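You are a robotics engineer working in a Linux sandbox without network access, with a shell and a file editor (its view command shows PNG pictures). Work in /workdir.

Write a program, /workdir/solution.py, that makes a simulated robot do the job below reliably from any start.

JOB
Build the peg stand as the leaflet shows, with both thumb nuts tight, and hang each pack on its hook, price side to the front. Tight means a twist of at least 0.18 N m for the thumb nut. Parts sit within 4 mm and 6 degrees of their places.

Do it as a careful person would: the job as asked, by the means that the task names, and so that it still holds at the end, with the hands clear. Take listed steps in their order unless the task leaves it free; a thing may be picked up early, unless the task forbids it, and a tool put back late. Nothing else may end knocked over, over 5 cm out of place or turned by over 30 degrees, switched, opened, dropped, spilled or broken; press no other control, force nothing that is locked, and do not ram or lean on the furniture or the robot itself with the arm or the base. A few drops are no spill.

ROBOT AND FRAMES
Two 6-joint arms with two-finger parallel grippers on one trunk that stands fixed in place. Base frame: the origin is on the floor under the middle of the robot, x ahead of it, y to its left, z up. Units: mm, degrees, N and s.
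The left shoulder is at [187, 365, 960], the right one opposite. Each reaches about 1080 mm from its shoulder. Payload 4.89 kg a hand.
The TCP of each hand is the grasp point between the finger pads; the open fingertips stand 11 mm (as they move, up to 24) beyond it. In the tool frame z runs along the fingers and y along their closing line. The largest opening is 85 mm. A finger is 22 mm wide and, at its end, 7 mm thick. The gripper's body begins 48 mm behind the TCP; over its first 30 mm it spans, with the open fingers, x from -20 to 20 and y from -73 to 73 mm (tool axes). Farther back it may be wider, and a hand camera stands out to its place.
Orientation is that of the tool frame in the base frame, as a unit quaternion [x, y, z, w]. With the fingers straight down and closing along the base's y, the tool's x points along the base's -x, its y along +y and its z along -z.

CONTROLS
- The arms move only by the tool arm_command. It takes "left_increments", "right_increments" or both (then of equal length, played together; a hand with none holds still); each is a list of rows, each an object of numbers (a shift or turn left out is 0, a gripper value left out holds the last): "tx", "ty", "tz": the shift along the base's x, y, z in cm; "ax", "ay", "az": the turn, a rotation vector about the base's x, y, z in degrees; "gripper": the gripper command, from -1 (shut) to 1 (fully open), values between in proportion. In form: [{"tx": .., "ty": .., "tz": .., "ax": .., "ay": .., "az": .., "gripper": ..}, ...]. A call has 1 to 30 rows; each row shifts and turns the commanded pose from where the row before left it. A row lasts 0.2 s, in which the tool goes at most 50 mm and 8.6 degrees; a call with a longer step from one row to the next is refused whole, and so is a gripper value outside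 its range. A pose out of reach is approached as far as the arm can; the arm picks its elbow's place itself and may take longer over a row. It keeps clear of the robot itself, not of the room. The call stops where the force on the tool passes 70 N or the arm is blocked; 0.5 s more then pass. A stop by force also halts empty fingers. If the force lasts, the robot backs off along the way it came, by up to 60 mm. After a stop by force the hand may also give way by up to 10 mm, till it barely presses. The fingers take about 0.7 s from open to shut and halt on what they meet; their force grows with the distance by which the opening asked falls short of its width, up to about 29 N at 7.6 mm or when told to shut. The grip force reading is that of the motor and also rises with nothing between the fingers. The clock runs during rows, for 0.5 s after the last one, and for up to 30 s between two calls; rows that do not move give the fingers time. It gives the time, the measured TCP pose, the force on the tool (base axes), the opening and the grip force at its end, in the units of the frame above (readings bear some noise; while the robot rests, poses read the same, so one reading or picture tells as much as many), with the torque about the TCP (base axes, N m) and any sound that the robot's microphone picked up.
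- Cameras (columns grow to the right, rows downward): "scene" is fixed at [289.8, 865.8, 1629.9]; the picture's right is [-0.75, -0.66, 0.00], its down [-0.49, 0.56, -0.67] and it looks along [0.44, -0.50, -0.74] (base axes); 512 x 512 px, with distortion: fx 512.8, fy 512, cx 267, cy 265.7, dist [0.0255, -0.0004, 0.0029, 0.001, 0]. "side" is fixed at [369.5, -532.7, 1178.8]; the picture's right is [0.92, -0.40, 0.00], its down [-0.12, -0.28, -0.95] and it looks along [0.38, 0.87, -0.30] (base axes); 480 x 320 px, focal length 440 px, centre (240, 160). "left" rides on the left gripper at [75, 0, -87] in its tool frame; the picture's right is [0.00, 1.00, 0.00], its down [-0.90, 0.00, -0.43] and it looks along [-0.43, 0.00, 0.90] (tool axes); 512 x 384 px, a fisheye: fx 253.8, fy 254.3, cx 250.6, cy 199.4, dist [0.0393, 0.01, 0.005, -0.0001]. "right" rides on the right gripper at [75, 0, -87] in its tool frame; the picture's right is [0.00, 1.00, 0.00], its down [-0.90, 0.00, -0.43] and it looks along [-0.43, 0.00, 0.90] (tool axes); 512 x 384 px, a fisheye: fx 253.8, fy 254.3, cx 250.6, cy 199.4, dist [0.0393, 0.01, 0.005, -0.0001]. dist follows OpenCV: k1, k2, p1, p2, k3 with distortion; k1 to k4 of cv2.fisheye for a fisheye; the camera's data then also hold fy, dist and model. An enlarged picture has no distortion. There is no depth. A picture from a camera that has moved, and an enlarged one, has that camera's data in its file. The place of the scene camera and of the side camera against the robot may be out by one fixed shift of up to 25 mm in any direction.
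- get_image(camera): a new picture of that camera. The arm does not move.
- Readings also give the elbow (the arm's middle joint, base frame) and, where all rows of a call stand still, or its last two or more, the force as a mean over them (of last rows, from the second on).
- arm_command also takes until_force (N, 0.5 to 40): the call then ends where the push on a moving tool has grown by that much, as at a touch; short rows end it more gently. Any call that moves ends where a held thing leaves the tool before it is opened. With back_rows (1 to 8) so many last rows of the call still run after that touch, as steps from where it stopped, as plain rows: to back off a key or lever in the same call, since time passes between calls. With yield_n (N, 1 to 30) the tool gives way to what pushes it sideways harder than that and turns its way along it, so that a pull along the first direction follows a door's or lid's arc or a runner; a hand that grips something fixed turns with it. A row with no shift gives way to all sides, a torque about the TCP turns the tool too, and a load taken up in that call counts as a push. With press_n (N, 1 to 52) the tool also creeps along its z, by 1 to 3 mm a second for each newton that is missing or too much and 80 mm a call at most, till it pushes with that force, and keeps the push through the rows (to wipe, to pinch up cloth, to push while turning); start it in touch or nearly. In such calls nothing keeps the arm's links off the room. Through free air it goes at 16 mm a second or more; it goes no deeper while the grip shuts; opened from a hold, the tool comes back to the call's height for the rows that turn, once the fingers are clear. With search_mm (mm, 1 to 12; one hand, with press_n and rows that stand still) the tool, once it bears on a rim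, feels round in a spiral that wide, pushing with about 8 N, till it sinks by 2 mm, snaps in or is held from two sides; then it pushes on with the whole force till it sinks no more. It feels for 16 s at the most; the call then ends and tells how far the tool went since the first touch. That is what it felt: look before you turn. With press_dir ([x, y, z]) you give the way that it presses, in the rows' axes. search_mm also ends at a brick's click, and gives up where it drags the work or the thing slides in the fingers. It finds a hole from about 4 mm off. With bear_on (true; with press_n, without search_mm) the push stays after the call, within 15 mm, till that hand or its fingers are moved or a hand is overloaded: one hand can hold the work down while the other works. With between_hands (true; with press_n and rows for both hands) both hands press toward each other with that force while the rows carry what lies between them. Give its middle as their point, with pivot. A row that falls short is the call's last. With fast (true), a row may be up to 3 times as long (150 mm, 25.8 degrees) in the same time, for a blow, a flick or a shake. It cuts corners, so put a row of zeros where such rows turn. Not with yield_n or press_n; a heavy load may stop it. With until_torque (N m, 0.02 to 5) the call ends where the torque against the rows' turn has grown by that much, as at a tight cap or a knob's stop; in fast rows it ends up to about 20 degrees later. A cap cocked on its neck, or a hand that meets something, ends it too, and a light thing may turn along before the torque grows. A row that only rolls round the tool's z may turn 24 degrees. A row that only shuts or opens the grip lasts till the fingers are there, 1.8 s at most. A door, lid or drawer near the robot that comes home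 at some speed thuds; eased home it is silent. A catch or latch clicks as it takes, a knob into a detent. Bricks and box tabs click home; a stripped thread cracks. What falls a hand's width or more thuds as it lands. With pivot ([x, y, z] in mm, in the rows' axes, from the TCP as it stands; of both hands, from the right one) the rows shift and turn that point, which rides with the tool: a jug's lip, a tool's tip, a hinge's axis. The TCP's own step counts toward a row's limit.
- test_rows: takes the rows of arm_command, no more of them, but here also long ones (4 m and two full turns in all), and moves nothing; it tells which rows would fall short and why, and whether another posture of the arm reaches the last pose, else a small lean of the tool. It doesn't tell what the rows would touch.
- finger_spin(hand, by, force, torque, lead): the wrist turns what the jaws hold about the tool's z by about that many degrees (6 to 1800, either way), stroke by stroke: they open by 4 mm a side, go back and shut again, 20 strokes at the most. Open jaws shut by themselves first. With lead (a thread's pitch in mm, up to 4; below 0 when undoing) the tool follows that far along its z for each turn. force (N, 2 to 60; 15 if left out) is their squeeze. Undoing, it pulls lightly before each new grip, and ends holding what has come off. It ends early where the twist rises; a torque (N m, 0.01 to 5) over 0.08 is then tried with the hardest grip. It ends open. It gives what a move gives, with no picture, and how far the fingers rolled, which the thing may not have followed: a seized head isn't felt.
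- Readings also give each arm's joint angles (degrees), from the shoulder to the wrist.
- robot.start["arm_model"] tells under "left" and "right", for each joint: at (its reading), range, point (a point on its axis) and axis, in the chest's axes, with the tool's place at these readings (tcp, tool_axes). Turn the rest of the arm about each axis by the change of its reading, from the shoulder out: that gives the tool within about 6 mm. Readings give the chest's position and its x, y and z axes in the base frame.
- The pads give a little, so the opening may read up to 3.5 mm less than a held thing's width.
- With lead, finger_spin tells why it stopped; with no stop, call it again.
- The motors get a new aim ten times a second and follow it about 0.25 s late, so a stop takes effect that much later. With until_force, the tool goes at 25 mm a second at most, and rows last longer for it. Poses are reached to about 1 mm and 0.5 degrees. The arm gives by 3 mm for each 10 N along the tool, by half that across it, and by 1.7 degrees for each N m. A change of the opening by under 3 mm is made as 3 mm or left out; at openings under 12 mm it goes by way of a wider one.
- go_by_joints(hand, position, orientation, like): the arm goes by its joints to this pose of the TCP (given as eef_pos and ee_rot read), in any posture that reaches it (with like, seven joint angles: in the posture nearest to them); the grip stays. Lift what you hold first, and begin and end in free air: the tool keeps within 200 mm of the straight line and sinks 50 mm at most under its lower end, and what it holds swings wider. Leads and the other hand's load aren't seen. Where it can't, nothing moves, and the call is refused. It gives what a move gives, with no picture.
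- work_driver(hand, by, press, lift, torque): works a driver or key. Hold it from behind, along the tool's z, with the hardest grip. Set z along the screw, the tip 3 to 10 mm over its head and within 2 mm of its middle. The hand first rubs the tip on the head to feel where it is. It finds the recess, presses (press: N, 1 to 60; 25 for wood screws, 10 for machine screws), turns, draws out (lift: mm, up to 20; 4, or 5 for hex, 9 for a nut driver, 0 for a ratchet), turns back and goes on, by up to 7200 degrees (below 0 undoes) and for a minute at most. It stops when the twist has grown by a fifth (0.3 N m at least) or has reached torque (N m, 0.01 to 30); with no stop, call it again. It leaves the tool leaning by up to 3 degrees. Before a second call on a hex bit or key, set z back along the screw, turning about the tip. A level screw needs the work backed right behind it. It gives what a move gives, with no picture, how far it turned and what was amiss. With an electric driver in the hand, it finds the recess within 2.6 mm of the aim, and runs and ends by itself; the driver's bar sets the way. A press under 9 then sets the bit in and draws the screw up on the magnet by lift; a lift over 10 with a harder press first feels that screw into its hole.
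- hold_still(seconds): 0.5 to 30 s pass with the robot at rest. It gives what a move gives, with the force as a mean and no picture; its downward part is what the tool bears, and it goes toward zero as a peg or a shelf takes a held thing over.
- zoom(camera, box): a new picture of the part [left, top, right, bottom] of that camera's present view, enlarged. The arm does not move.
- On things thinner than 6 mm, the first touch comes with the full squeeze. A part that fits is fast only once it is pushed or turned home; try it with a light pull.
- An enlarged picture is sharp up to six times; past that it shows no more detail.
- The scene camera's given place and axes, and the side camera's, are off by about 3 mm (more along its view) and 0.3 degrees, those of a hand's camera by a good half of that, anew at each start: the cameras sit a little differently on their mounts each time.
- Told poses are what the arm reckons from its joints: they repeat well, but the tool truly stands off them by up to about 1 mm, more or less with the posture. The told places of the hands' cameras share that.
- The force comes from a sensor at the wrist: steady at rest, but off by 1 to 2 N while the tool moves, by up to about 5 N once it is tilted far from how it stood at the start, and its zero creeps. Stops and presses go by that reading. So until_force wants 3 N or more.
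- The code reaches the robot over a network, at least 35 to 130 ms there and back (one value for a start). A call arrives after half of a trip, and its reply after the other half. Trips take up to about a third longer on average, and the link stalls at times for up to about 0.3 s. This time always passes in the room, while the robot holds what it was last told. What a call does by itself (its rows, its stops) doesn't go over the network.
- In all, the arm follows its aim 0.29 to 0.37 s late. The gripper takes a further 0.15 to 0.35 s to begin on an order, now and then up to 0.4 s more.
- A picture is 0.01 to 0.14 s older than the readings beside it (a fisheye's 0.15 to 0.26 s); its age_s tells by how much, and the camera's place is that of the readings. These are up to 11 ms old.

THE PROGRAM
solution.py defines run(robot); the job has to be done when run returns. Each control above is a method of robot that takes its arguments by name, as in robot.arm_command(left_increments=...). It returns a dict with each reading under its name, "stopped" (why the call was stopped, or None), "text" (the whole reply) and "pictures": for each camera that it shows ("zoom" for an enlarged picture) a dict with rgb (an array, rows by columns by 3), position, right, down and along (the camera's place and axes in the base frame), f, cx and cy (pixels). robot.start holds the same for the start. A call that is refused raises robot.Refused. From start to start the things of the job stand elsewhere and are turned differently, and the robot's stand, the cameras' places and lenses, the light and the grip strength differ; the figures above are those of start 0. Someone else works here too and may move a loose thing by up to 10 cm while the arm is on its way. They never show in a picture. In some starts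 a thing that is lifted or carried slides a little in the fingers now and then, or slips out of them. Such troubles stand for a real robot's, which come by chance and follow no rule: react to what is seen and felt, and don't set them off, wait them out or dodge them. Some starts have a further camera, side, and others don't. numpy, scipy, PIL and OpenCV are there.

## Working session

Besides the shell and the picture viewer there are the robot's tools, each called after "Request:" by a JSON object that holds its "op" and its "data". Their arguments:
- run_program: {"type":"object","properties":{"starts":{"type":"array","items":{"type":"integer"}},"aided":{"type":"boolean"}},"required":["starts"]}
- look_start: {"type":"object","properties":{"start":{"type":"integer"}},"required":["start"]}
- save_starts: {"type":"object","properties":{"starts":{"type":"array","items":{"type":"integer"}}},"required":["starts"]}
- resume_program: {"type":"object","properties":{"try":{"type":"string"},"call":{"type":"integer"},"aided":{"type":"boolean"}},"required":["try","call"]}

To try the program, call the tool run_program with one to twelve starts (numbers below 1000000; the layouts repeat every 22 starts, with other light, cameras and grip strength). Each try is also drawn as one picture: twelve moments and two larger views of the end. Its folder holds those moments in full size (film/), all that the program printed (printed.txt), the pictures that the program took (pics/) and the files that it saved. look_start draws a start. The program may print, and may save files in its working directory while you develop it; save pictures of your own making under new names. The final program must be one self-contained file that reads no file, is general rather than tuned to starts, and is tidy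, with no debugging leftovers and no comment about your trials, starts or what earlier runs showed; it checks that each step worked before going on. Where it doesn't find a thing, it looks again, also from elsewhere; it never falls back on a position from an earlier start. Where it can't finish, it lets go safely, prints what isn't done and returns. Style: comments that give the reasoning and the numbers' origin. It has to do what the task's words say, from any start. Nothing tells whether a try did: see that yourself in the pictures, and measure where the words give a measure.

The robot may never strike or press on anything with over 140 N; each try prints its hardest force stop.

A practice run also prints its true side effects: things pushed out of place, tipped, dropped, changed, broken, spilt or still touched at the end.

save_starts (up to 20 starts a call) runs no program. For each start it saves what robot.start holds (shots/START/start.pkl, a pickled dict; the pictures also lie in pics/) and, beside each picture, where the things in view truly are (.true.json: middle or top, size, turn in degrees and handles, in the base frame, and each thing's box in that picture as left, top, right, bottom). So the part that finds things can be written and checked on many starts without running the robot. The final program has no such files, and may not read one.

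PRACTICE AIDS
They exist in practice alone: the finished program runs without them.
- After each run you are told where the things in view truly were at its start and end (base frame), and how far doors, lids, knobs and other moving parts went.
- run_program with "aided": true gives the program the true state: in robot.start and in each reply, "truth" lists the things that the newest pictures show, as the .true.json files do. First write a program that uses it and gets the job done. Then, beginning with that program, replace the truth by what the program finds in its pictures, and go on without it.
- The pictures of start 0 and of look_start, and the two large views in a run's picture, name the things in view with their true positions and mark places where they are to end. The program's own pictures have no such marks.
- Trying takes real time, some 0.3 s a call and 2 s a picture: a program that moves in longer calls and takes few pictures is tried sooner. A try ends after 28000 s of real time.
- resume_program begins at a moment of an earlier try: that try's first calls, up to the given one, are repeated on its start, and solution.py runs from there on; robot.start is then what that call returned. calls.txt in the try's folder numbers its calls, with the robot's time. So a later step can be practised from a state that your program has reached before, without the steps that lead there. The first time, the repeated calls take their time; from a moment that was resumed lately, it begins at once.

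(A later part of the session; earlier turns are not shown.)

```bash
cd /workdir && cat src/40_arm.py
```

```text
# ----------------------------------------------------------------------------------------------
# The arms.
# ----------------------------------------------------------------------------------------------

DOWN = frame((0, 0, 0), -Z, Y)      # fingers down, closing along y, camera toward the robot
CAMERA = frame((75, 0, -87), (-0.4312, 0, 0.9023), -X)      # in the tool's frame
FULL_OPENING = 85.0
LIMB = 55.0                         # the radius of the forearm and the wrist


class Trouble(Exception):
    """A step did not go as planned."""


class Link:
    """The connection to the robot, with its newest readings."""

    def __init__(self, robot):
        self.robot, self.readings = robot, dict(robot.start)

    def call(self, control, **arguments):
        try:
            reply = getattr(self.robot, control)(**arguments)
        except self.robot.Refused as refusal:
            raise Trouble(f"{control} was refused: {refusal}") from refusal
        self.readings.update(reply)
        return reply


class Chain:
    """The kinematics of one arm, from the robot's own arm model."""

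    def __init__(self, model, chest):
        self.used = np.flatnonzero(np.linalg.norm(model["axis"], axis=1))
        self.zero, self.limits, self.points, self.axes = (
            np.array(model[key], float)[self.used] for key in ("at", "range", "point", "axis"))
        self.chest = chest
        self.tool = frame(model["tcp"], model["tool_axes"][2], np.array(model["tool_axes"][1]))
        # Stay 3 degrees off the joints' stops, and keep the elbow bent: near a straight elbow
        # the model's error of up to 6 mm would decide whether a pose is in reach.
        self.limits += (3, -3)
        self.limits[2, 0] = 16

    def forward(self, joints):
        """The tool's pose, and a point and the direction of each joint's axis."""
        pose, points, axes = self.chest, [], []
        for point, axis, angle in zip(self.points, self.axes, joints - self.zero):
            points.append(apply(pose, point))
            axes.append(pose[:3, :3] @ axis)
            step = turn(axis, angle)
            step[:3, 3] = point - step[:3, :3] @ point
            pose = pose @ step
        return pose @ self.tool, np.array(points), np.array(axes)

    def solve(self, goal, joints):
        """The joint angles nearest to the given ones that reach the goal, or None."""
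        for _ in range(25):
            pose, points, axes = self.forward(joints)
            miss = np.r_[place(goal) - place(pose), 300 * np.radians(rotation_between(pose, goal))]
            if np.linalg.norm(miss) < 1:
                return joints
            effect = np.vstack([np.cross(axes, place(pose) - points).T, 300 * axes.T])
            step = np.degrees(np.linalg.solve(effect.T @ effect + 100 * np.eye(6), effect.T @ miss))
            joints = joints + step * min(1, 25 / np.abs(step).max())
        return None

    def allows(self, joints):
        return (joints is not None and (joints >= self.limits[:, 0]).all()
                and (joints <= self.limits[:, 1]).all())

    def spine(self, joints):
        """Points along the middle of the forearm and the wrist."""
        points = self.forward(joints)[1]
        return np.vstack([np.linspace(points[2], points[3], 9), points[4]])


class Arm:
    def __init__(self, link, side):
        self.link, self.side = link, side
        chest = link.readings["chest axes"]
        self.chain = Chain(link.readings["arm_model"][side],
                           frame(link.readings["chest position"], chest[2], np.array(chest[1])))
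        self.mount = Mount()
        self.load = None        # the held Body, with its pose in the tool's frame
        self.grasp = None       # how it was taken
        self.lens = None
        self.other = None
        self.resync()

    # -- readings

    def reading(self, name):
        return np.array(self.link.readings[f"{self.side}_{name}"], float)

    @property
    def pose(self):
        pose = shift(self.reading("eef_pos"))
        pose[:3, :3] = Rotation.from_quat(self.reading("ee_rot")).as_matrix()
        return pose

    @property
    def joints(self):
        return self.reading("joint angles")[self.chain.used]

    @property
    def opening(self):
        return float(self.reading("width"))

    @property
    def gripping(self):
        """Whether the opening is that of the grasp. The pads give by up to a tenth of it."""
        return -max(1, self.grasp.width / 10) < self.opening - self.grasp.width < 2

    @property
    def hand(self):
        return Body(hand_shape(round(self.opening)), self.pose)

    @property
    def held(self):
        return Body(self.load.shape, self.pose @ self.load.pose)

    @property
    def forearm(self):
        """The forearm and the wrist, with 25 mm to spare for the other arm."""
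        points = [*self.chain.forward(self.joints)[1][2:5], apply(self.pose, -200 * Z)]
        return Body(Shape([rod(*pair, LIMB + 25) for pair in itertools.pairwise(points)], spacing=80),
                    np.eye(4))

    # -- moving

    def resync(self):
        self.aim, self.samples = self.pose, 1

    def track(self):
        """Rows add to the commanded pose, which the joints follow only to within a dead band of
        about 0.5 mm. The sum of all rows, drawn toward the mean reading, tells it best."""
        self.samples = min(self.samples + 1, 8)
        self.aim = (shift((place(self.pose) - place(self.aim)) / self.samples + place(self.aim))
                    @ turn(rotation_between(self.aim, self.pose) / self.samples)
                    @ shift(-place(self.aim)) @ self.aim)

    def line(self, start, end, step, joints):
        """Poses along a straight move and their joint angles, or None if it is out of reach.

        The roll about the tool's z goes whichever way round the last joint allows.
        """
        lean = np.cross(axis_of(start, 2), axis_of(end, 2))
        lean *= angle_between(axis_of(start, 2), axis_of(end, 2)) / max(np.linalg.norm(lean), 1e-9)
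        roll = heading((inverse(turn(lean) @ start) @ end)[:3, 0])
        for roll in (roll, roll - np.copysign(360, roll)):
            # A row may turn by 8.6 degrees; 8 leaves room for the rounding.
            count = int(np.ceil(max(distance(start, end) / step,
                                    np.hypot(np.linalg.norm(lean), roll) / 8, 1e-3)))
            poses, postures = [], [joints]
            for share in np.arange(1, count + 1) / count:
                poses.append(turn(lean, share) @ start @ turn(Z, share * roll))
                poses[-1][:3, 3] = place(start) + share * (place(end) - place(start))
                postures.append(self.chain.solve(poses[-1], postures[-1]))
                if postures[-1] is None:
                    return None
            if self.chain.allows(postures[-1]):
                return poses, postures[1:]
            if self.chain.allows(postures[-1] * (1, 1, 1, 1, 1, 0)) is False:
                break
        return None

    def path(self, stops, step, start=None, joints=None):
        poses = [self.aim if start is None else start]
        postures = [self.joints if joints is None else joints]
        for stop in stops:
            line = self.line(poses[-1], stop, step, postures[-1])
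            if line is None:
                return None
            poses, postures = poses + line[0], postures + line[1]
        return poses, postures

    def send(self, rows, **options):
        return self.link.call("arm_command", **{f"{self.side}_increments": rows}, **options)

    def rows(self, stops, step):
        path = self.path(stops, step)
        if path is None:
            raise Trouble("a pose is out of the arm's reach")
        return [dict(zip(("tx", "ty", "tz", "ax", "ay", "az"),
                         map(float, np.r_[(place(b) - place(a)) / 10, rotation_between(a, b)])))
                for a, b in itertools.pairwise(path[0])]

    def move(self, *stops, step=45.0, opening=None):
        """Go through the stops in free air, step mm a row, and let the arm come to rest: it
        follows 0.4 s late, and a picture may be another 0.26 s old."""
        rows = self.rows(stops, step) + [{}] * 3
        if opening is not None:
            rows[0] = dict(rows[0], gripper=self.command_for(opening))
        for first in range(0, len(rows), 30):
            reply = self.send(rows[first:first + 30])
            if reply["stopped"]:
                self.resync()
                raise Trouble(f"a move {reply['stopped']}")
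        if distance(self.pose, stops[-1]) > 5:
            self.resync()
            raise Trouble("a move fell short")
        self.aim = stops[-1]
        self.track()

    def feel(self, *stops, force, step=4.0):
        """Go slowly through the stops till the tool pushes with this force; tell if it did."""
        start, rows = self.aim, self.rows(stops, step)
        for first in range(0, len(rows), 30):
            reply = self.send(rows[first:first + 30], until_force=force)
            if reply["stopped"]:
                break
        if not reply["stopped"]:
            self.aim = stops[-1]
            return False
        self.resync()
        if "as much as was asked" not in reply["stopped"]:
            raise Trouble(f"a move {reply['stopped']}")
        if len(stops) == 1:     # the commanded pose stays on the line, as far as the tool got
            way = unit(place(stops[0]) - place(start))
            self.aim = shift(way * np.dot(place(self.pose) - place(start), way)) @ start
        return True

    def roll(self, degrees, sink=0.0, **options):
        """Turn the upright tool about the vertical, in rows of the 24 degrees that a pure roll
        may have, while it sinks by some mm. Tells if the turn was completed."""
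        count = int(abs(degrees) // 24) + 1
        reply = self.send([{"az": float(degrees) / count, "tz": -float(sink) / 10 / count}] * count
                          + [{}], **options)
        self.resync()
        return not reply["stopped"]

    @staticmethod
    def command_for(opening):
        return float(np.clip(2 * opening / FULL_OPENING - 1, -1, 1))

    def grip(self, opening):
        self.send([{"gripper": self.command_for(opening)}])
        return self.opening

    # -- keeping clear

    def gaps(self, poses, postures, obstacles, opening, limit=20.0):
        """For each obstacle the least gap, up to limit, that hand, load and forearm leave."""
        skin = hand_shape(opening).skin
        if self.load is not None:
            skin = np.vstack([skin, apply(self.load.pose, self.load.shape.skin)])
        points = np.vstack([apply(pose, skin) for pose in poses])
        spine = np.vstack([self.chain.spine(joints) for joints in postures])
        return np.array([min(body.gap(points, limit), body.gap(spine, limit + LIMB) - LIMB)
                         for body in obstacles])

    def room_at(self, poses, obstacles, opening):
        """The gaps along a move that begins at the first pose; -inf if it is out of reach."""
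        joints = self.chain.solve(poses[0], self.joints)
        if joints is not None:
            joints[-1] = (joints[-1] + 180) % 360 - 180
        path = self.path(poses[1:], 8, poses[0], joints) if self.chain.allows(joints) else None
        return np.array([-np.inf]) if path is None else self.gaps(*path, obstacles, opening)

    def travel(self, goal, obstacles, opening=None):
        """Go to the goal by the shortest route that comes no nearer to anything than its ends
        do: straight, or up, across and down, with the high corners drawn toward the robot or aside
        where the reach or an overhang asks for that. If need be, 5 mm of room will do."""
        widest, ends = max(self.opening, opening or 0), (self.aim, goal)
        at_ends = np.minimum(self.gaps([self.aim], [self.joints], obstacles, widest),
                             self.room_at([goal], obstacles, widest)) - 1.5
        if at_ends.min() == -np.inf:
            raise Trouble("a pose is out of the arm's reach")
        top = max(pose[2, 3] for pose in ends)

        @functools.cache
        def corner(end, offset):
            return shift(offset) @ raised(ends[end], top - ends[end][2, 3])

        @functools.cache
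        def leg_room(end, offset):
            return self.room_at([corner(end, offset), ends[end]], obstacles, widest)

        def stops(route):
            return [corner(*leg) for leg in route] + [goal]

        routes = [[]] + [[(0, (*up, rise)), (1, (*down, rise))] for rise in (0, 40, 80, 130, 180, 240)
                         for up, down in itertools.product(
                             itertools.product((0, -50, -110, -190), (0, -80, 80)), repeat=2)]
        routes.sort(key=lambda route: sum(map(distance, [self.aim] + stops(route), stops(route))))
        for needed in (at_ends, np.minimum(at_ends, 5)):
            for route in routes:
                if all((leg_room(*leg) >= needed).all() for leg in route):
                    path = self.path(stops(route), 15)
                    if path and (self.gaps(*path, obstacles, widest) >= needed).all():
                        return self.move(*stops(route), opening=opening)
        raise Trouble("there is no clear way for the arm")

    # -- looking

    def view(self, picture):
        return View(picture, self.mount, [self.hand, self.other.hand])

    def look_wide(self):
        self.lens = self.link.call("get_image", camera=self.side)["pictures"][self.side]
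        return self.view(self.lens)

    def look(self, point, radius):
        """An enlarged picture of what lies within radius of the point."""
        if self.lens is None:
            self.look_wide()
        wide = View(self.lens, self.mount)
        wide.told = self.pose @ CAMERA
        # Enlarging by more than six times shows no more detail.
        half = np.clip(radius / wide.pixel_size(point), wide.size[0] / 12, wide.size[1] / 2 - 1)
        middle = np.clip(wide.project(point), half, wide.size - half)
        reply = self.link.call("zoom", camera=self.side,
                               box=[int(v) for v in (*(middle - half), *(middle + half))])
        return self.view(reply["pictures"]["zoom"])
```

```bash
cd /workdir && cat src/50_finding.py src/60_stand.py
```

```text
# ----------------------------------------------------------------------------------------------
# Finding the parts among everything else on the table.
# ----------------------------------------------------------------------------------------------

def spot_foot(view):
    """The foot in a wide picture, or None: a light plate whose known size tells its distance."""
    grey = cv2.GaussianBlur(cv2.cvtColor(view.rgb, cv2.COLOR_RGB2GRAY), (0, 0), 1.0)
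    eye, found = place(view.pose), []
    for level in np.percentile(grey, range(35, 96, 6)):
        # The opening parts the plate from a rail that touches it.
        light = cv2.morphologyEx((grey > level).astype(np.uint8), cv2.MORPH_OPEN, np.ones((9, 9)))
        for outline in cv2.findContours(light, cv2.RETR_LIST, cv2.CHAIN_APPROX_NONE)[0]:
            flat = view.on_plane(outline[:, 0].astype(float), eye - 400 * Z)[:, :2]
            middle, sides, angle = cv2.minAreaRect(flat.astype(np.float32))
            if (min(sides) < 60 or not 2.0 < max(sides) / min(sides) < 2.7
                    or cv2.contourArea(flat.astype(np.float32)) < 0.8 * np.prod(sides)):
                continue
            middle = eye + (np.r_[middle, eye[2] - 400] - eye) * 300 / max(sides)
            if any(np.linalg.norm(middle - other.middle) < 25 and other.support > 0.6
                   for other in found):
                continue
            for yaw in angle + 90 * (sides[0] > sides[1]) + np.array([0, 180]):
                pose = shift(middle) @ turn(Z, yaw) @ shift(37.5, 0, -PLATE_TOP)
                found.append(Body(FOOT, pose, (10, 10, 15, 0, 0, 2)))
                fit([view], found[-1:], reach=5)
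    return max((foot for foot in found if foot.support > 0.4), key=lambda foot: foot.support,
               default=None)


# Colours as hue, spread of hue, and least and most colourfulness. Measured: the posts show 12
# degrees and 1.3, the packs 28 and 1.45, 102 and 0.7, -148 and 0.9; the wooden holders 38 and 0.8
# and the board 33 and 0.38.
RED, BROWN = (9, 12, 0.6, 9), (33, 15, 0.22, 0.6)
GREY, STEEL = (0, 180, 0, 0.25), (0, 180, 0, 0.55)      # steel mirrors the board
PACK_COLOURS = {"orange": (27, 8, 1.0, 9), "green": (102, 30, 0.35, 9), "blue": (-148, 25, 0.45, 9)}


def find_board(views, foot):
    """The room over the work board: the largest patch of brown about the foot."""
    cells = grid(range(-400, 400, 10), range(-800, 800, 10), [0])
    brown = np.zeros(len(cells), np.uint8)
    for view in views:
        shown, pixels = view.pixels_of(apply(foot.pose, cells))
        brown[shown] |= view.mask(BROWN)[pixels]
    brown = cv2.morphologyEx(brown.reshape(80, -1), cv2.MORPH_OPEN, np.ones((3, 3)))
    patches = cv2.connectedComponents(brown)[1].ravel()
    board = cells[patches == np.bincount(patches, patches > 0).argmax()]
    return Body(Shape([box(*np.percentile(board[:, :2], (0, 100), axis=0).T, (0, 250))], spacing=400),
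                foot.pose)


def resting(shape, up, height=0.0):
    """The pose in which the shape's direction up points upward, with its lowest point at height."""
    pose = inverse(frame(shape.middle, up, Y if abs(unit(up)[1]) < 0.5 else X))
    return raised(pose, height - apply(pose, shape.skin)[:, 2].min())


class Kind:
    """What to look for: a shape, its colour, and the ways in which it may rest on the board.

    symmetry: the turn about its z after which it is the same. rests: its poses over the board,
    first the one in which it comes. tilt: by how much it wobbles in them. anchor: a point that
    shows its colour from all sides. paint: points that have the colour; they lie inside a part
    that is all of one colour, or else on its surface, as do the plain ones. twins: the axes of
    the half turns that change its looks but little.
    """

    def __init__(self, name, shape, colour, symmetry, rests, tilt, anchor, paint, plain=(), twins=()):
        self.name, self.shape, self.colour, self.symmetry = name, shape, colour, symmetry
        self.rests, self.tilt, self.anchor = rests, tilt, anchor
        self.paint, self.plain = paint, np.reshape(plain, (-1, 3))
        self.twins = [shift(shape.middle) @ turn(axis, 180) @ shift(-shape.middle) for axis in twins]

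    def body(self, pose, tilt):
        """A part of this kind that may be a little off in place, height and heading."""
        return Body(self.shape, pose, (3, 3, 4, tilt, tilt, 3),
                    inverse(pose) @ shift(apply(pose, self.shape.middle)))

    def likeness(self, views, body, others=()):
        """The share of the visible paint that has the colour, times that of the plain spots that
        don't. Glare may halve a colour."""
        faded, share = tuple(np.multiply(self.colour, (1, 1.25, 0.5, 1))), 1.0
        others = [body, *others] if len(self.plain) else others
        for spots, painted in ((self.paint, True), (self.plain, False)):
            agree = [view.mask(faded)[view.pixels_of(apply(body.pose, spots), others)[1]] == painted
                     for view in views]
            share *= np.concatenate([[not painted], *agree]).mean()
        return share


def rests(shape, *ups):
    return [resting(shape, np.array(up, float)) for up in ups]


# A fallen post or rail often has one end on a socket or a holder, some 40 mm up.
POSTS = Kind("post", POST, RED, 90, rests(POST, Z, X, (1, 0, 0.2), (1, 0, -0.2)), 1, (0, 0, 110),
             grid((-5, 5), (-5, 5), range(10, 171, 10)))
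RAILS = Kind("rail", RAIL, GREY, 180, rests(RAIL, Z, X), 0.2, (0, 37, 18),
             grid([0], range(-110, 111, 10), (10, 15)), twins=[Y])
NUTS = Kind("thumb nut", NUT, GREY, 1, rests(NUT, Z, -Z, X), 0.2, (0, 0, 12),
            grid(range(-8, 9, 4), range(-8, 9, 4), [10]), twins=[Y])
# The hooks come on a bar that is 40 mm high. Off it, the prong's weight tips them onto its end.
HOOKS = Kind("hook", HOOK, STEEL, 360,
             [shift(0, 0, 40), *rests(HOOK, (0.1, 0, 1), (0.12, 1, 0), (0.12, -1, 0), -X, (0.3, 0, -1))],
             1, (TAB_X, 0, -8), np.vstack([grid([TAB_X], (-6, 0, 6), (-18, -6, 6)),
                                           grid(range(-60, -9, 5), [0], [PRONG_Z])]))


def pack_kind(name):
    """The header is coloured on both sides, the margins under it on the price side alone."""
    margins = np.vstack([grid([0], (-22, 22), range(-34, -17, 4)),
                         grid([0], (-25, 25), range(-94, -17, 7))])
    paint = np.vstack([grid((-1, 1), (-22, -16, -10, 10, 16, 22), (-2, 3, 8)), margins - X])
    plain = np.vstack([margins + X, grid((-11, 11), (-8, 0, 8), (-66, -58, -50))])
    return Kind(f"{name} pack", PACK, PACK_COLOURS[name], 360,
                rests(PACK, Z, Y, (-1, 0, 1.5), *grid([-1], (0, -0.7, 0.7), (0, -0.4, 0.4))), 3,
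                (0, 15, 3), paint, plain, (X, Y, Z))


PACKS = {name: pack_kind(name) for name in PACK_COLOURS}


def seed_pixels(view, colour, stride):
    """A grid of the pixels that have the colour."""
    mask = view.mask(colour)[::stride, ::stride]
    if colour in (GREY, STEEL):     # so are the table and the plate, but they don't stand out
        small = cv2.blur(view.rgb, (stride, stride))[::stride, ::stride]
        mask = mask & (cv2.dilate(cv2.absdiff(small, cv2.medianBlur(small, 23)).max(axis=2), None) > 12)
    return float(stride) * np.argwhere(mask)[:, ::-1]


def leads(view, kind, poses, region, known):
    """Likely poses of the kind in one picture, each with a score. In each of the resting poses,
    its anchor is tried at all spots of its colour that no known body explains."""
    floor = region.pose[2, 3]
    pixels = seed_pixels(view, kind.colour, max(1, round(2.5 / view.pixel_size(
        view.on_plane(view.centre, floor * Z)[0]))))
    pixels = pixels[~view.hidden(view.on_plane(pixels, (floor + PLATE_TOP + 4) * Z), known, 3)]
    for rest in poses:
        anchor, skin = apply(rest, kind.anchor), apply(rest, kind.shape.skin)
        seeds = view.on_plane(pixels, (floor + anchor[2]) * Z)
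        seeds = seeds[region.shape.solids[0].depth(apply(inverse(region.pose), seeds)) < 10]
        # From one turn to the next, the part's ends move by about 6 mm.
        yaws = np.arange(0, kind.symmetry if abs(rest[2, 2]) > 0.999 else 360,
                         np.degrees(6 / np.hypot(*(skin - anchor).T[:2]).max()))
        # The taller the part, the faster its outline changes from place to place.
        cells = np.unique(seeds[:, :2] // (6000 / skin[:, 2].max()), axis=0, return_inverse=True)[1]
        for cell in np.unique(cells):
            spots = seeds[cells.ravel() == cell]
            middle = spots.mean(axis=0)
            turned = [shift(middle) @ turn(Z, yaw) @ shift(-anchor) @ rest for yaw in yaws]
            scores = np.array([match([view], Body(kind.shape, pose), spots - middle, 3)
                               for pose in turned])
            while scores.max() > 0.12:
                which, where = np.unravel_index(scores.argmax(), scores.shape)
                yield scores.max(), shift(spots[where] - middle) @ turned[which]
                scores[:, np.linalg.norm(spots - spots[where], axis=1) < 25] = 0


def settle(views, kind, pose, known, askew):
    """The part near this pose that fits the pictures best; its merit tells how well. It is taken
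    to be turned over, or to lie askew where that is allowed, only if that fits clearly better."""
    def fitted(pose, tilt, axes, reaches, doubt):
        body = kind.body(pose, tilt)
        for reach in reaches:       # the ends move by that much from one turn to the next
            turns = grid(*[(-1, 0, 1)] * len(axes)) @ axes * np.degrees(reach / kind.shape.radius)
            search(views, body, reach, turns=turns, others=known, steps=3)
        body = kind.body(body.pose, tilt)
        for reach in (8, 4):
            fit(views, [body], others=known, reach=reach)
        # Any picture has something that fits the one corner that shows of a hidden part.
        shown = sorted(view.pixels_of(apply(body.pose, kind.shape.skin), known)[0].mean()
                       for view in views)[-2:]
        body.merit = body.support * kind.likeness(views, body, known) * np.sqrt(np.mean(shown))
        return body.merit - doubt, body, tilt, doubt

    found = [fitted(pose, kind.tilt, [Z], (9, 4.5, 2.2), 0)]
    if askew:
        found.append(fitted(pose, 4, [X, Y, Z], (12, 9, 9, 4.5, 2.2), 0.04))
    _, best, tilt, doubt = max(found, key=lambda entry: entry[0])
    found += [fitted(best.pose @ twin, tilt, [Z], [3], doubt + 0.02) for twin in kind.twins]
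    log('   settle', kind.name, [round(float(f[1].merit), 2) for f in found]) if len(views) < 4 else 0  #dev
    return max(found, key=lambda entry: entry[0])[1]


def hunt(views, kind, count, poses, region, known, hints=()):
    """Parts of the kind in the region, apart from the known bodies, the likeliest first: count
    of them should be there, resting in one of the poses or near one of the hints."""
    ranked = sorted((lead for view in views for lead in leads(view, kind, poses, region, known)),
                    key=lambda lead: -lead[0])[:100 + 50 * len(poses)]
    bodies = sorted((Body(kind.shape, pose) for _, pose in ranked),
                    key=lambda body: -search(views, body, 7, others=known, steps=3))
    tried = [Body(kind.shape, pose) for pose in hints]
    for body in bodies:
        skin = apply(body.pose, kind.shape.skin)
        if len(tried) < 2 * count + 3 + len(poses) and all(
                np.linalg.norm(skin - apply(other.pose, kind.shape.skin), axis=1).mean() > 8
                for other in tried):
            tried.append(body)
    found = []
    for body in sorted((settle(views, kind, body.pose, known, len(poses) > 1) for body in tried),
                       key=lambda body: -body.merit):
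        if body.merit > 0.25 and all(np.hypot(*(body.middle - other.middle)[:2]) > 25
                                     and other.gap(body.middle[None], 9) > 5 for other in found):
            found.append(body)
    return found


# In the leaflet's print the packs' colours are duller.
PRINTED = {"orange": (20, 12, 0.25, 9), "green": (115, 40, 0.13, 9), "blue": (-140, 25, 0.25, 9)}


def printed_masks(view):
    """Where light paper bears each of the packs' colours."""
    paper = np.percentile(view.rgb.reshape(-1, 3), 70, axis=0)
    light = cv2.blur(view.rgb[..., 1], (61, 61)) > 0.5 * paper[1]
    return {name: (colour_mask(view.rgb * paper.mean() / paper, colour) & light).astype(np.float32)
            for name, colour in PRINTED.items()}


def green_prints(masks):
    """The boxes (left, top, width, height) of the green patches, the largest first. Nothing in
    the leaflet is green but the one pack."""
    joined = cv2.morphologyEx(masks["green"].astype(np.uint8), cv2.MORPH_CLOSE, np.ones((5, 5)))
    boxes = cv2.connectedComponentsWithStats(joined)[2][1:]
    return [found[:4] for found in sorted(boxes, key=lambda found: -found[4])[:3] if found[4] > 8]


def read_order(view, to_the_left):
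    """The packs' colours from left to right in an enlarged part of the leaflet, or None.

    The three are drawn alike, evenly spaced in a row, and closer together than they are wide
    twice over; that tells them from the parts list and from the posts, which are orange too.
    """
    masks, scores = printed_masks(view), {}
    for left, top, width, height in green_prints(masks):
        if not 25 < width < 80:
            continue
        pattern = np.pad(masks["green"][top:top + height, left:left + width], 4)
        alike = {name: cv2.matchTemplate(np.pad(mask, 400), pattern, cv2.TM_CCOEFF_NORMED)
                 for name, mask in masks.items()}
        pitches = np.mgrid[-2 * width:2 * width, -2 * width:2 * width].reshape(2, -1).T
        lengths = np.linalg.norm(pitches, axis=1)
        pitches = pitches[(0.9 * width < lengths) & (lengths < 2 * width)
                          & (pitches @ unit(to_the_left) < -0.6 * lengths)]
        for order in itertools.permutations(masks):
            spots = {name: (left + 396, top + 396) + (slot - order.index("green")) * pitches
                     for slot, name in enumerate(order)}
            score = np.min([alike[name][v, u] for name, spot in spots.items()
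                            for u, v in [spot.T]], axis=0).max()
            scores[order] = max(score, scores.get(order, 0))
    ranked = sorted(scores, key=scores.get, reverse=True)
    log('order',[(o,round(float(scores[o]),2)) for o in ranked[:2]])  #dev
    return ranked[0] if ranked and scores[ranked[0]] > max(0.35, scores[ranked[1]] + 0.12) else None


# ----------------------------------------------------------------------------------------------
# How the parts are held, and where they go.
# ----------------------------------------------------------------------------------------------

class Grasp:
    """The tool's pose in a part's frame, the part's width there, and how far to open for it."""

    def __init__(self, pose, width, opening, cost=0.0):
        self.pose, self.width, self.opening, self.cost = pose, width, opening, cost


def grasps(point, approach, closing, width, opening, leans=(0,), cost=0.0):
    """Grasps with the camera on either side, leaning about the closing line by each of leans.
    The fingers point at the point, and their leading corner ends level with it."""
    return [Grasp(shift(point) @ turn(closing, lean) @ frame((0, 0, 0), approach, side * closing)
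                  @ shift(0, 0, -fingertip(width) - 11 * np.tan(np.radians(abs(lean)))),
                  width, opening, cost + 2 * abs(lean)) for lean in leans for side in (1, -1)]


# In all grasps the fingertips stay 3 mm or more over what lies under them. Each part has one for
# the way it comes. The others are for a part that has fallen: leaning ones reach under the stand,
# narrow and shallow ones go between other things, and one at 45 degrees to two of a part's sides
# turns it from the one to the other.
ASLANT = (0, -20, 20, -35, 35)


def post_grasps():
    yield from grasps(Z * (SHOULDER - 31), -Z, Y, 16, 40)
    for z in (95, 65, 125):     # near its centre of mass
        yield from grasps((-4, 0, z), -X, Y, 16, 34, (-45, -25, 0, 25), 60 + abs(z - 95))
        yield from grasps((0, 0, z), -X, Y, 16, 23, (-25, 0), 140 + abs(z - 95))


def rail_grasps():
    for y in (0, -30, 30):
        for up in (1, -1):
            yield from grasps((0, y, 12.5 - 7.5 * up), -up * Z, X, 6, 26, cost=3 * abs(y))
            yield from grasps((0, y, 12.5 - 3.5 * up), -up * Z, X, 6, 16, cost=3 * abs(y) + 40)
    for y in (-18, 18):         # beside the middle notch
        yield from grasps((-6, y, 12.5), -X, Z, 25, 42, cost=60)
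        yield from grasps((-2, y, 12.5), -X, Z, 25, 33, cost=120)


def nut_grasps():
    for opening, cost in ((50, 0), (38, 40)):
        for up in (1, -1):
            yield from grasps(Z * (9 - 5 * up), -up * Z, Y, 30, opening, (0, 20), cost)
            yield from grasps((-4.3, 0, 9 + 1.8 * up), (-1, 0, -up), Y, 30, opening, cost=cost + 90)
        yield from grasps((-8, 0, 10), -X, Y, 30, opening, (0, -20, 20), cost + 120)


def hook_grasps():
    """By the tab, across both plates, across their width or across the front one's height."""
    yield from grasps((TAB_X, 0, 4.1), -Z, X, 2, 17)
    yield from grasps((0, 0, -13), -Z, X, 11, 24, ASLANT + (-10, 10), 40)
    yield from grasps((-2, 0, -13), -Z, Y, 20, 34, ASLANT, 100)
    yield from grasps((-2, 0, 2), Z, Y, 20, 34, ASLANT, 100)
    for side in (1, -1):
        yield from grasps((0, 0.8 * side, -6.3), (0, -side, -1), X, 11, 24, cost=90)
        yield from grasps((0, 7.8 * side, -5.3), (0, -side, 1), X, 11, 24, cost=130)
        yield from grasps((0, -6 * side, -1.5), -side * Y, X, 11, 24, ASLANT[:3], 100)
        yield from grasps((-2, -6 * side, -7.8), -side * Y, Z, 37, 50, ASLANT, 120)
        yield from grasps((2.5, 0, -8 - 6 * side), X, Y, 20, 34, (30 * side, 45 * side), 60)
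        yield from grasps((2.5, 8 * side, -7.8), X, Z, 37, 50, (30 * side, 45 * side), 120)


def pack_grasps():
    """A card is pinched at a top corner, which leaves its hole free, or taken by its blister,
    which cannot buckle."""
    for side in (1, -1):
        yield from grasps((0, 19.5 * side, -4), -Z, X, 2, 16, (0, -10 * side, -20 * side), 5 - 5 * side)
        yield from grasps((0, 10 * side, 2), (0, -side, -1), X, 2, 16, cost=100)
        yield from grasps((0, 12 * side, -15), -side * Y, X, 2, 16, ASLANT, 140)
        yield from grasps((2.5 * side, 0, -58), -side * X, Y, 40, 52, range(-40, 41, 10), 60)
        yield from grasps((2.5 * side, 0, -58), -side * X, Z, 46, 58, range(-40, 41, 10), 90)


GRASPS = {POST: [*post_grasps()], RAIL: [*rail_grasps()], NUT: [*nut_grasps()],
          HOOK: [*hook_grasps()], PACK: [*pack_grasps()]}
# How a part may be laid down on the board to be taken anew. A rail or a pack that lies on its
# face can only be turned over on the stand: put on the wrong way round, and then taken off again.
LAID_DOWN = {POST: rests(POST, X), RAIL: rests(RAIL, Z, -Z, X), NUT: rests(NUT, Z, X, -Z),
             HOOK: HOOKS.rests[1:], PACK: rests(PACK, -X, X)}
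WRONG_WAY_ROUND = {RAIL: RAILS.twins, PACK: [turn(Z, 180)]}
# Seen from above in the leaflet, the cards hang 34 mm in front of the rail's middle.
HANGING = np.array([-34, 0, PRONG_Z + 2 - HOLE_RADIUS])
# The way of a card's hole along the prong, in the hook's frame.
THREADING = [PRONG_TIP - 16 * X, PRONG_TIP, PRONG_BEND, np.array([HANGING[0], 0, PRONG_Z]), HANGING]
NUT_TRAVEL = 7.0        # from where a nut rests on the stud's tip down to the rail


class Seat:
    """A place in the finished stand.

    base: the seats that have to be filled first. where: gives the pose in which a part is let go
    there. entry: how far above that pose it first meets the stand. mouth: the point of the part,
    in its own frame, that does so. play: how far above that pose it may stop and yet be home;
    more than half of the lowest step on which it could stand instead.
    """

    def __init__(self, name, kind, base, where, entry=0.0, mouth=(0, 0, 0), play=5.0):
        self.name, self.kind, self.base, self.where = name, kind, base, where
        self.entry, self.mouth, self.play = entry, mouth, play
        self.part, self.done = None, False
        self.stale = False      # whether the part may have moved since it was last measured
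        self.errand = None      # the Stop to which the part that is held for this seat goes next
        self.origin = None      # the pose from which it was taken
        self.setbacks = 0
        self.failed = collections.Counter()     # how often each grasp has failed

    @property
    def ready(self):
        return all(seat.done for seat in self.base)

    def way_in(self):
        """The part's poses from free air to its place."""
        if self.kind.shape is PACK:
            return [self.where() @ shift(point - HANGING) for point in THREADING]
        return [raised(self.where(), self.entry + 30), self.where()]

    def holds(self, part):
        """Whether the part is well within the 4 mm and 6 degrees that are allowed here."""
        off = step_between(self.where(), part.pose)
        if self.kind is NUTS:       # anywhere on the thread
            off[2] -= np.clip(off[2], -NUT_TRAVEL, 0)
        yaw, half = heading((inverse(self.where()) @ part.pose)[:3, 0]), self.kind.symmetry / 2
        return (np.linalg.norm(off[:3]) < 3.2 and angle_between(axis_of(part.pose, 2), Z) < 4.5
                and abs((yaw + half) % (2 * half) - half) < 5.5)


class Stop:
    """Where a part is taken or left: its poses from free air to there, and how to bring it in."""

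    def __init__(self, way, bring=None, final=False):
        self.way, self.bring, self.final = way, bring, final

    def turned(self, degrees):
        return Stop([pose @ turn(Z, degrees) for pose in self.way], self.bring, self.final)


def plan_stand(foot, order):
    """The seats in the leaflet's order. Each pose comes from the parts below as last measured."""
    def level(point, height, along):
        return frame(np.r_[point[:2], foot.at(0, 0, PLATE_TOP + height)[2]], Z, along)

    def stud(post):
        return post.part.at(0, 0, STUD_TOP)

    def post_pose(y):
        return foot.pose @ shift(0, y, PLATE_TOP)

    def rail_pose():
        left, right = map(stud, posts)
        return level((left + right) / 2, SHOULDER, left - right)

    def nut_pose(post):
        return level(stud(post), SHOULDER + RAIL_TOP + NUT_TRAVEL, axis_of(foot.pose, 1))

    def hook_pose(y):
        along = axis_of(rail.part.pose, 1)
        along *= np.sign(along @ axis_of(foot.pose, 1))
        return level(place(rail.part.pose) + y * along, SHOULDER + NOTCH_FLOOR, along)

    def pack_pose(hook):
        return frame(hook.part.at(*HANGING), Z, axis_of(hook.where(), 1))

    sides = {"left": SPAN, "right": -SPAN}
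    posts = [Seat(f"{side} post", POSTS, [], functools.partial(post_pose, y),
                  SOCKET_TOP - PLATE_TOP) for side, y in sides.items()]
    rail = Seat("rail", RAILS, posts, rail_pose, STUD_TOP - SHOULDER, (0, 0, NOTCH_FLOOR))
    nuts = [Seat(f"{side} thumb nut", NUTS, [post, rail], functools.partial(nut_pose, post), 4,
                 play=2.8) for side, post in zip(sides, posts)]
    hooks = [Seat(f"{side} hook", HOOKS, [rail], functools.partial(hook_pose, y), 31,
                  (-20, 0, -10), 2.8) for side, y in zip(("left", "middle", "right"), NOTCHES)]
    packs = [Seat(f"{colour} pack", PACKS[colour], [hook], functools.partial(pack_pose, hook))
             for colour, hook in zip(order, hooks)]
    return posts + [rail] + nuts + hooks + packs
```

```bash
cd /workdir && cat src/10_geometry.py src/20_parts.py
```

```text
import collections
import functools
import itertools

import cv2
import numpy as np
from scipy.spatial.transform import Rotation


# ----------------------------------------------------------------------------------------------
# Geometry. Lengths are in mm, angles in degrees, and a pose is a 4 x 4 matrix.
# ----------------------------------------------------------------------------------------------

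X, Y, Z = np.eye(3)


def unit(v):
    v = np.asarray(v, float)
    return v / np.linalg.norm(v)


def shift(*v):
    pose = np.eye(4)
    pose[:3, 3] = np.ravel(v)
    return pose


def raised(pose, height):
    return shift(0, 0, height) @ pose


def turn(axis, degrees=1.0):
    """The rotation by the rotation vector axis * degrees."""
    pose = np.eye(4)
    pose[:3, :3] = cv2.Rodrigues(np.radians(np.asarray(axis, float) * degrees))[0]
    return pose


def frame(origin, z, y):
    """The pose at origin whose z is as given and whose y is as near to the given one as may be."""
    z = unit(z)
    y = unit(y - np.dot(y, z) * z)
    pose = shift(origin)
    pose[:3, :3] = np.column_stack([np.cross(y, z), y, z])
    return pose


def inverse(pose):
    back = np.eye(4)
    back[:3, :3] = pose[:3, :3].T
    back[:3, 3] = -pose[:3, :3].T @ pose[:3, 3]
    return back


def apply(pose, points):
    return np.asarray(points, float) @ pose[:3, :3].T + pose[:3, 3]


def place(pose):
    return pose[:3, 3].copy()


def axis_of(pose, index):
    return pose[:3, index].copy()


def rotation_between(start, end):
    """The rotation vector, in base axes and degrees, that turns start's axes into end's."""
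    return Rotation.from_matrix(end[:3, :3] @ start[:3, :3].T).as_rotvec(degrees=True)


def angle_between(a, b):
    return np.degrees(np.arccos(np.clip(np.dot(unit(a), unit(b)), -1, 1)))


def distance(a, b):
    return np.linalg.norm(place(a) - place(b))


def step_between(start, end):
    """The shift and the rotation vector from start to end, in start's axes."""
    return np.r_[place(inverse(start) @ end), rotation_between(np.eye(4), inverse(start) @ end)]


def heading(vector):
    return np.degrees(np.arctan2(vector[1], vector[0]))


def grid(*axes):
    return np.array(list(itertools.product(*axes)), float)


class Solid:
    """A box, or a cylinder along its own z, given by its pose and half sizes."""

    def __init__(self, pose, half, round_=False):
        self.pose, self.back = pose, inverse(pose)
        self.half, self.round = np.asarray(half, float), round_

    def depth(self, points):
        """How far the points lie outside (negative: inside)."""
        local = apply(self.back, points)
        if self.round:
            out = np.stack([np.hypot(local[..., 0], local[..., 1]) - self.half[0],
                            np.abs(local[..., 2]) - self.half[2]], axis=-1)
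        else:
            out = np.abs(local) - self.half
        return np.linalg.norm(np.maximum(out, 0), axis=-1) + np.minimum(out.max(axis=-1), 0)

    def hides(self, points, eye, grow):
        """Which lines from the points to the eye pass through the solid, grown by some mm."""
        start = apply(self.back, points)
        way = apply(self.back, eye) - start
        way[np.abs(way) < 1e-9] = 1e-9
        half = self.half + grow
        ends = (-half - start) / way, (half - start) / way
        enter, leave = np.minimum(*ends).max(axis=1), np.maximum(*ends).min(axis=1)
        if self.round:
            a = (way[:, :2] ** 2).sum(axis=1)
            b = (way[:, :2] * start[:, :2]).sum(axis=1)
            square = b * b - a * ((start[:, :2] ** 2).sum(axis=1) - half[0] ** 2)
            root = np.sqrt(np.maximum(square, 0))
            enter, leave = np.maximum(enter, (-b - root) / a), np.minimum(leave, (-b + root) / a)
        return (enter < leave) & (leave > 0) & (leave < 1)

    def skin(self, spacing):
        """Points spread over the surface, for clearance checks."""
        points = grid(*(np.linspace(-h, h, int(np.ceil(2 * h / spacing)) + 1) for h in self.half))
        points = points[(np.abs(points) >= self.half - 1e-6).any(axis=1)]
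        if self.round:
            radius = np.maximum(np.hypot(points[:, 0], points[:, 1]), self.half[0])
            points[:, :2] *= (self.half[0] / radius)[:, None]
        return apply(self.pose, points)


def box(x, y, z):
    """The box over these three ranges."""
    limits = np.sort([x, y, z], axis=1)
    return Solid(shift(limits.mean(axis=1)), np.ptp(limits, axis=1) / 2)


def rod(start, end, radius):
    start, end = np.asarray(start, float), np.asarray(end, float)
    side = X if abs(unit(end - start)[0]) < 0.5 else Y
    return Solid(frame((start + end) / 2, end - start, side),
                 (radius, radius, np.linalg.norm(end - start) / 2), True)


def loop(corners):
    """The closed polygon through the corners, as a polyline."""
    return np.array(list(corners) + [corners[0]], float)


def circle(middle, normal, radius):
    pose = frame(middle, normal, X if abs(unit(normal)[0]) < 0.5 else Y)
    angles = np.linspace(0, 2 * np.pi, 49)
    return apply(pose, radius * np.column_stack([np.cos(angles), np.sin(angles), 0 * angles]))


def prism(profile, index, low, high):
    """The edges of a polygon drawn out from low to high along the axis with this index."""
    ends = [np.insert(np.array(profile, float), index, level, axis=1) for level in (low, high)]
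    return [loop(end) for end in ends] + [np.array(pair) for pair in zip(*ends)]


def rectangle(a, b):
    return [(a[0], b[0]), (a[1], b[0]), (a[1], b[1]), (a[0], b[1])]


def points_along(line, spacing):
    """Evenly spread points on a polyline, each followed by the tangent there."""
    steps = line[1:] - line[:-1]
    lengths = np.linalg.norm(steps, axis=1)
    run = np.cumsum(lengths)
    count = max(1, round(run[-1] / spacing))
    at = (np.arange(count) + 0.5) * run[-1] / count
    piece = np.searchsorted(run, at)
    tangents = steps[piece] / lengths[piece, None]
    return np.hstack([line[piece + 1] + tangents * (at - run[piece])[:, None], tangents])


class Shape:
    """A part: solids, which hide and block things, and the edges that a camera sees on it.

    The outlines of round solids depend on the viewpoint and are added for each view.
    """

    def __init__(self, solids, edges=(), spacing=6):
        self.solids, self.edges = list(solids), list(edges)
        self.skin = np.vstack([solid.skin(spacing) for solid in self.solids])
        self.middle = (self.skin.min(axis=0) + self.skin.max(axis=0)) / 2
        self.radius = np.linalg.norm(self.skin - self.middle, axis=1).max()
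        self.centres = np.array([place(solid.pose) for solid in self.solids])
        self.radii = np.array([np.linalg.norm(solid.half) + 2 for solid in self.solids])

    @functools.lru_cache(maxsize=None)
    def fixed_points(self, spacing):
        return [points_along(line, spacing) for line in self.edges]

    def edge_points(self, eye, spacing):
        """Points along all edges with their tangents, for an eye given in the part's frame."""
        pieces = list(self.fixed_points(1.25 ** round(np.log(spacing) / np.log(1.25))))
        for solid in self.solids:
            flat, (radius, _, half) = apply(solid.back, eye)[:2], solid.half
            if solid.round and np.linalg.norm(flat) > radius:
                swing = np.arccos(radius / np.linalg.norm(flat))
                for angle in np.arctan2(flat[1], flat[0]) + np.array([-swing, swing]):
                    x, y = radius * np.cos(angle), radius * np.sin(angle)
                    pieces.append(points_along(apply(solid.pose, [(x, y, -half), (x, y, half)]),
                                               spacing))
        return np.hsplit(np.vstack(pieces), 2)


class Adjustable:
    """Something whose pose the pictures may correct. slack tells how far it may be from the first
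    guess, along and about the axes of the pivot, which is given in its own frame."""

    def __init__(self, pose, slack, pivot):
        self.pose, self.guess, self.slack, self.pivot = pose, pose, np.array(slack, float), pivot

    def stepped(self, step):
        return self.guess @ self.pivot @ shift(step[:3]) @ turn(step[3:]) @ inverse(self.pivot)

    @property
    def step(self):
        return step_between(self.guess @ self.pivot, self.pose @ self.pivot)


class Body(Adjustable):
    """A shape at a pose. support is the share of its edges that the pictures confirmed; merit
    also weighs in its colour."""

    def __init__(self, shape, pose, slack=(0,) * 6, pivot=None):
        super().__init__(pose, slack, shift(shape.middle) if pivot is None else pivot)
        self.shape, self.support, self.merit = shape, 0.0, 0.0

    @property
    def middle(self):
        return apply(self.pose, self.shape.middle)

    def at(self, *point):
        return apply(self.pose, point)

    def loosened(self, *slack):
        return Body(self.shape, self.pose, slack)

    def hides(self, points, eye, grow):
        back = inverse(self.pose)
        points, eye = apply(back, points), apply(back, eye)
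        rays = (points - eye) / np.linalg.norm(points - eye, axis=1, keepdims=True)
        centres = self.shape.centres - eye
        ahead = (rays @ centres.T).max(axis=0, initial=0)
        hidden = np.zeros(len(points), bool)
        for index in np.flatnonzero((centres ** 2).sum(axis=1) - ahead ** 2 < self.shape.radii ** 2):
            hidden |= self.shape.solids[index].hides(points, eye, grow)
        return hidden

    def gap(self, points, limit):
        """The least distance from the points to the body, or limit if that is smaller."""
        points = points[np.linalg.norm(points - self.middle, axis=1) < self.shape.radius + limit]
        if not len(points):
            return limit
        local = apply(inverse(self.pose), points)
        return min(limit, *(solid.depth(local).min() for solid in self.shape.solids))


# ----------------------------------------------------------------------------------------------
# The parts, measured in enlarged pictures and with the gripper. In each part's frame, as it sits
# in the finished stand, x points to the back, y to the left and z up.
# ----------------------------------------------------------------------------------------------

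SPAN = 130.0                # from the stand's middle to each post
PLATE_TOP, SOCKET_TOP = 6.0, 41.0
SHOULDER, STUD_TOP = 175.0, 211.0
RAIL_TOP, NOTCH_FLOOR = 25.0, 21.0
NOTCHES = (75.0, 0.0, -75.0)    # from left to right
NUT_RADIUS, NUT_TOP = 15.15, 18.0
TAB_X, TAB_TOP = -4.5, 10.7     # the hook's front plate stands up over its saddle like a tab
PRONG_Z = -18.4
PRONG_BEND, PRONG_TIP = np.array([-61.7, 0, PRONG_Z]), np.array([-72.4, 0, PRONG_Z + 6.1])
CARD_TOP, CARD_BOTTOM, CARD_SIDE, HOLE_RADIUS = 12.0, -100.0, 28.0, 5.5
BLISTER = ((-11.0, 11.0), (-20.0, 20.0), (-81.0, -35.0))


def foot_shape():
    """Origin: on the work board, midway between the sockets."""
    solids = [box((-100, 25), (-150, 150), (0, PLATE_TOP))]
    edges = prism(rectangle((-100, 25), (-150, 150)), 2, 0, PLATE_TOP)
    for y in (SPAN, -SPAN):
        solids.append(box((-12.2, 12.2), (y - 12.2, y + 12.2), (PLATE_TOP, SOCKET_TOP)))
        edges += prism(rectangle((-12.2, 12.2), (y - 12.2, y + 12.2)), 2, PLATE_TOP, SOCKET_TOP)
        edges += prism(rectangle((-8.4, 8.4), (y - 8.4, y + 8.4)), 2, SOCKET_TOP, 0)[:1]
    return Shape(solids, edges, 12)


def post_shape():
    """Origin: the middle of the lower end."""
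    solids = [box((-8, 8), (-8, 8), (0, SHOULDER)), rod(Z * SHOULDER, Z * (STUD_TOP - 1.3), 4)]
    edges = prism(rectangle((-8, 8), (-8, 8)), 2, 0, SHOULDER)
    edges += [circle(Z * (STUD_TOP - 1.3), Z, 4), circle(Z * STUD_TOP, Z, 2.7)]
    return Shape(solids, edges)


def rail_shape():
    """Origin: the middle of the underside."""
    steps = [-121.0] + [y + side for y in NOTCHES[::-1] for side in (-11.2, 11.2)] + [121.0]
    solids, profile = [box((-3, 3), (-121, 121), (0, NOTCH_FLOOR))], [(-121, 0)]
    for start, end in zip(steps[::2], steps[1::2]):
        solids.append(box((-3, 3), (start, end), (NOTCH_FLOOR - 1, RAIL_TOP)))
        profile += [(start, NOTCH_FLOOR), (start, RAIL_TOP), (end, RAIL_TOP), (end, NOTCH_FLOOR)]
    edges = prism(profile + [(121, 0)], 0, -3, 3)
    for y in (SPAN, -SPAN):
        solids.append(rod((0, y, 0), (0, y, RAIL_TOP), 9.5))
        edges += [circle((0, y, z), Z, radius) for z in (0, RAIL_TOP) for radius in (4.5, 9.5)]
    return Shape(solids, edges)


def nut_shape():
    """Origin: the middle of the open underside. A knurled disc with a bevelled top, on a collar."""
    solids = [rod(Z * 4.6, Z * 16, NUT_RADIUS), rod(Z * 0, Z * 4.6, 8)]
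    rings = (0, 4), (0, 8), (4.6, NUT_RADIUS), (16, NUT_RADIUS), (NUT_TOP, NUT_RADIUS - 3)
    return Shape(solids, [circle(Z * z, Z, radius) for z, radius in rings])


def hook_shape():
    """Origin: under the middle of the saddle, where it bears on the notch's floor."""
    front, back, low, saddle, lip = (TAB_X - 1, TAB_X + 1), (3.5, 5.5), -26.3, 2.0, -20.0
    solids = [box(front, (-10, 10), (low, TAB_TOP)), box((TAB_X, back[1]), (-10, 10), (0, saddle)),
              box(back, (-10, 10), (lip, saddle)),
              rod((front[0] - 2, 0, PRONG_Z), PRONG_BEND, 2), rod(PRONG_BEND, PRONG_TIP, 2)]
    profile = [(front[0], low), (front[0], TAB_TOP), (front[1], TAB_TOP), (front[1], saddle),
               (back[1], saddle), (back[1], lip), (back[0], lip), (back[0], 0), (front[1], 0),
               (front[1], low)]
    edges = prism(profile, 1, -10, 10) + [circle(PRONG_TIP, PRONG_TIP - PRONG_BEND, 2)]
    return Shape(solids, edges, 4)


def pack_shape():
    """Origin: the middle of the hole. The blister is clear, so only the card's edges count."""
    card = ((-CARD_SIDE, CARD_SIDE), (CARD_BOTTOM, CARD_TOP))
    edges = prism(rectangle(*card), 0, -1, 1) + [circle(X * x, X, HOLE_RADIUS) for x in (-1, 1)]
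    return Shape([box((-1, 1), *card), box(*BLISTER)], edges)


FOOT, POST, RAIL, NUT = foot_shape(), post_shape(), rail_shape(), nut_shape()
HOOK, PACK = hook_shape(), pack_shape()


def fingertip(opening):
    """How far the fingertips stand beyond the TCP: they swing on 57.5 mm links, from 11 mm when
    open to a good 24 mm when shut."""
    return np.sqrt(57.5 ** 2 - (opening / 2 - 5.5) ** 2) - 33.0


@functools.lru_cache(maxsize=64)
def hand_shape(opening):
    """The gripper with its camera and the last wrist joint, in the tool's frame."""
    gap, tip = opening / 2, fingertip(opening)
    solids = [box((-20, 20), (-40, 40), (-80, -60)), rod(Z * -80, Z * -290, 42),
              box((-62, -37), (-16, 16), (-118, -78)), box((64, 102), (-16, 16), (-122, -88))]
    for side in (1, -1):
        def across(low, high):
            return side * (gap + low), side * (gap + high)
        solids += [box((-11, 11), across(0, 7.5), (tip - 37.5, tip)),
                   box((-8, 8), across(7.5, 14), (tip - 40, tip - 12)),
                   box((-14, 14), across(2, 20), (tip - 57, tip - 37.5)),
                   box((-14, 14), across(18, 31), (tip - 57, tip - 44)),
                   box((-20, 20), (side * min(gap + 2, 10), side * (gap + 14)), (-80, tip - 50)),
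                   box((-14, 14), (side * (gap + 14), side * max(62, gap + 31)), (-92, tip - 57))]
    return Shape(solids, spacing=9)
```

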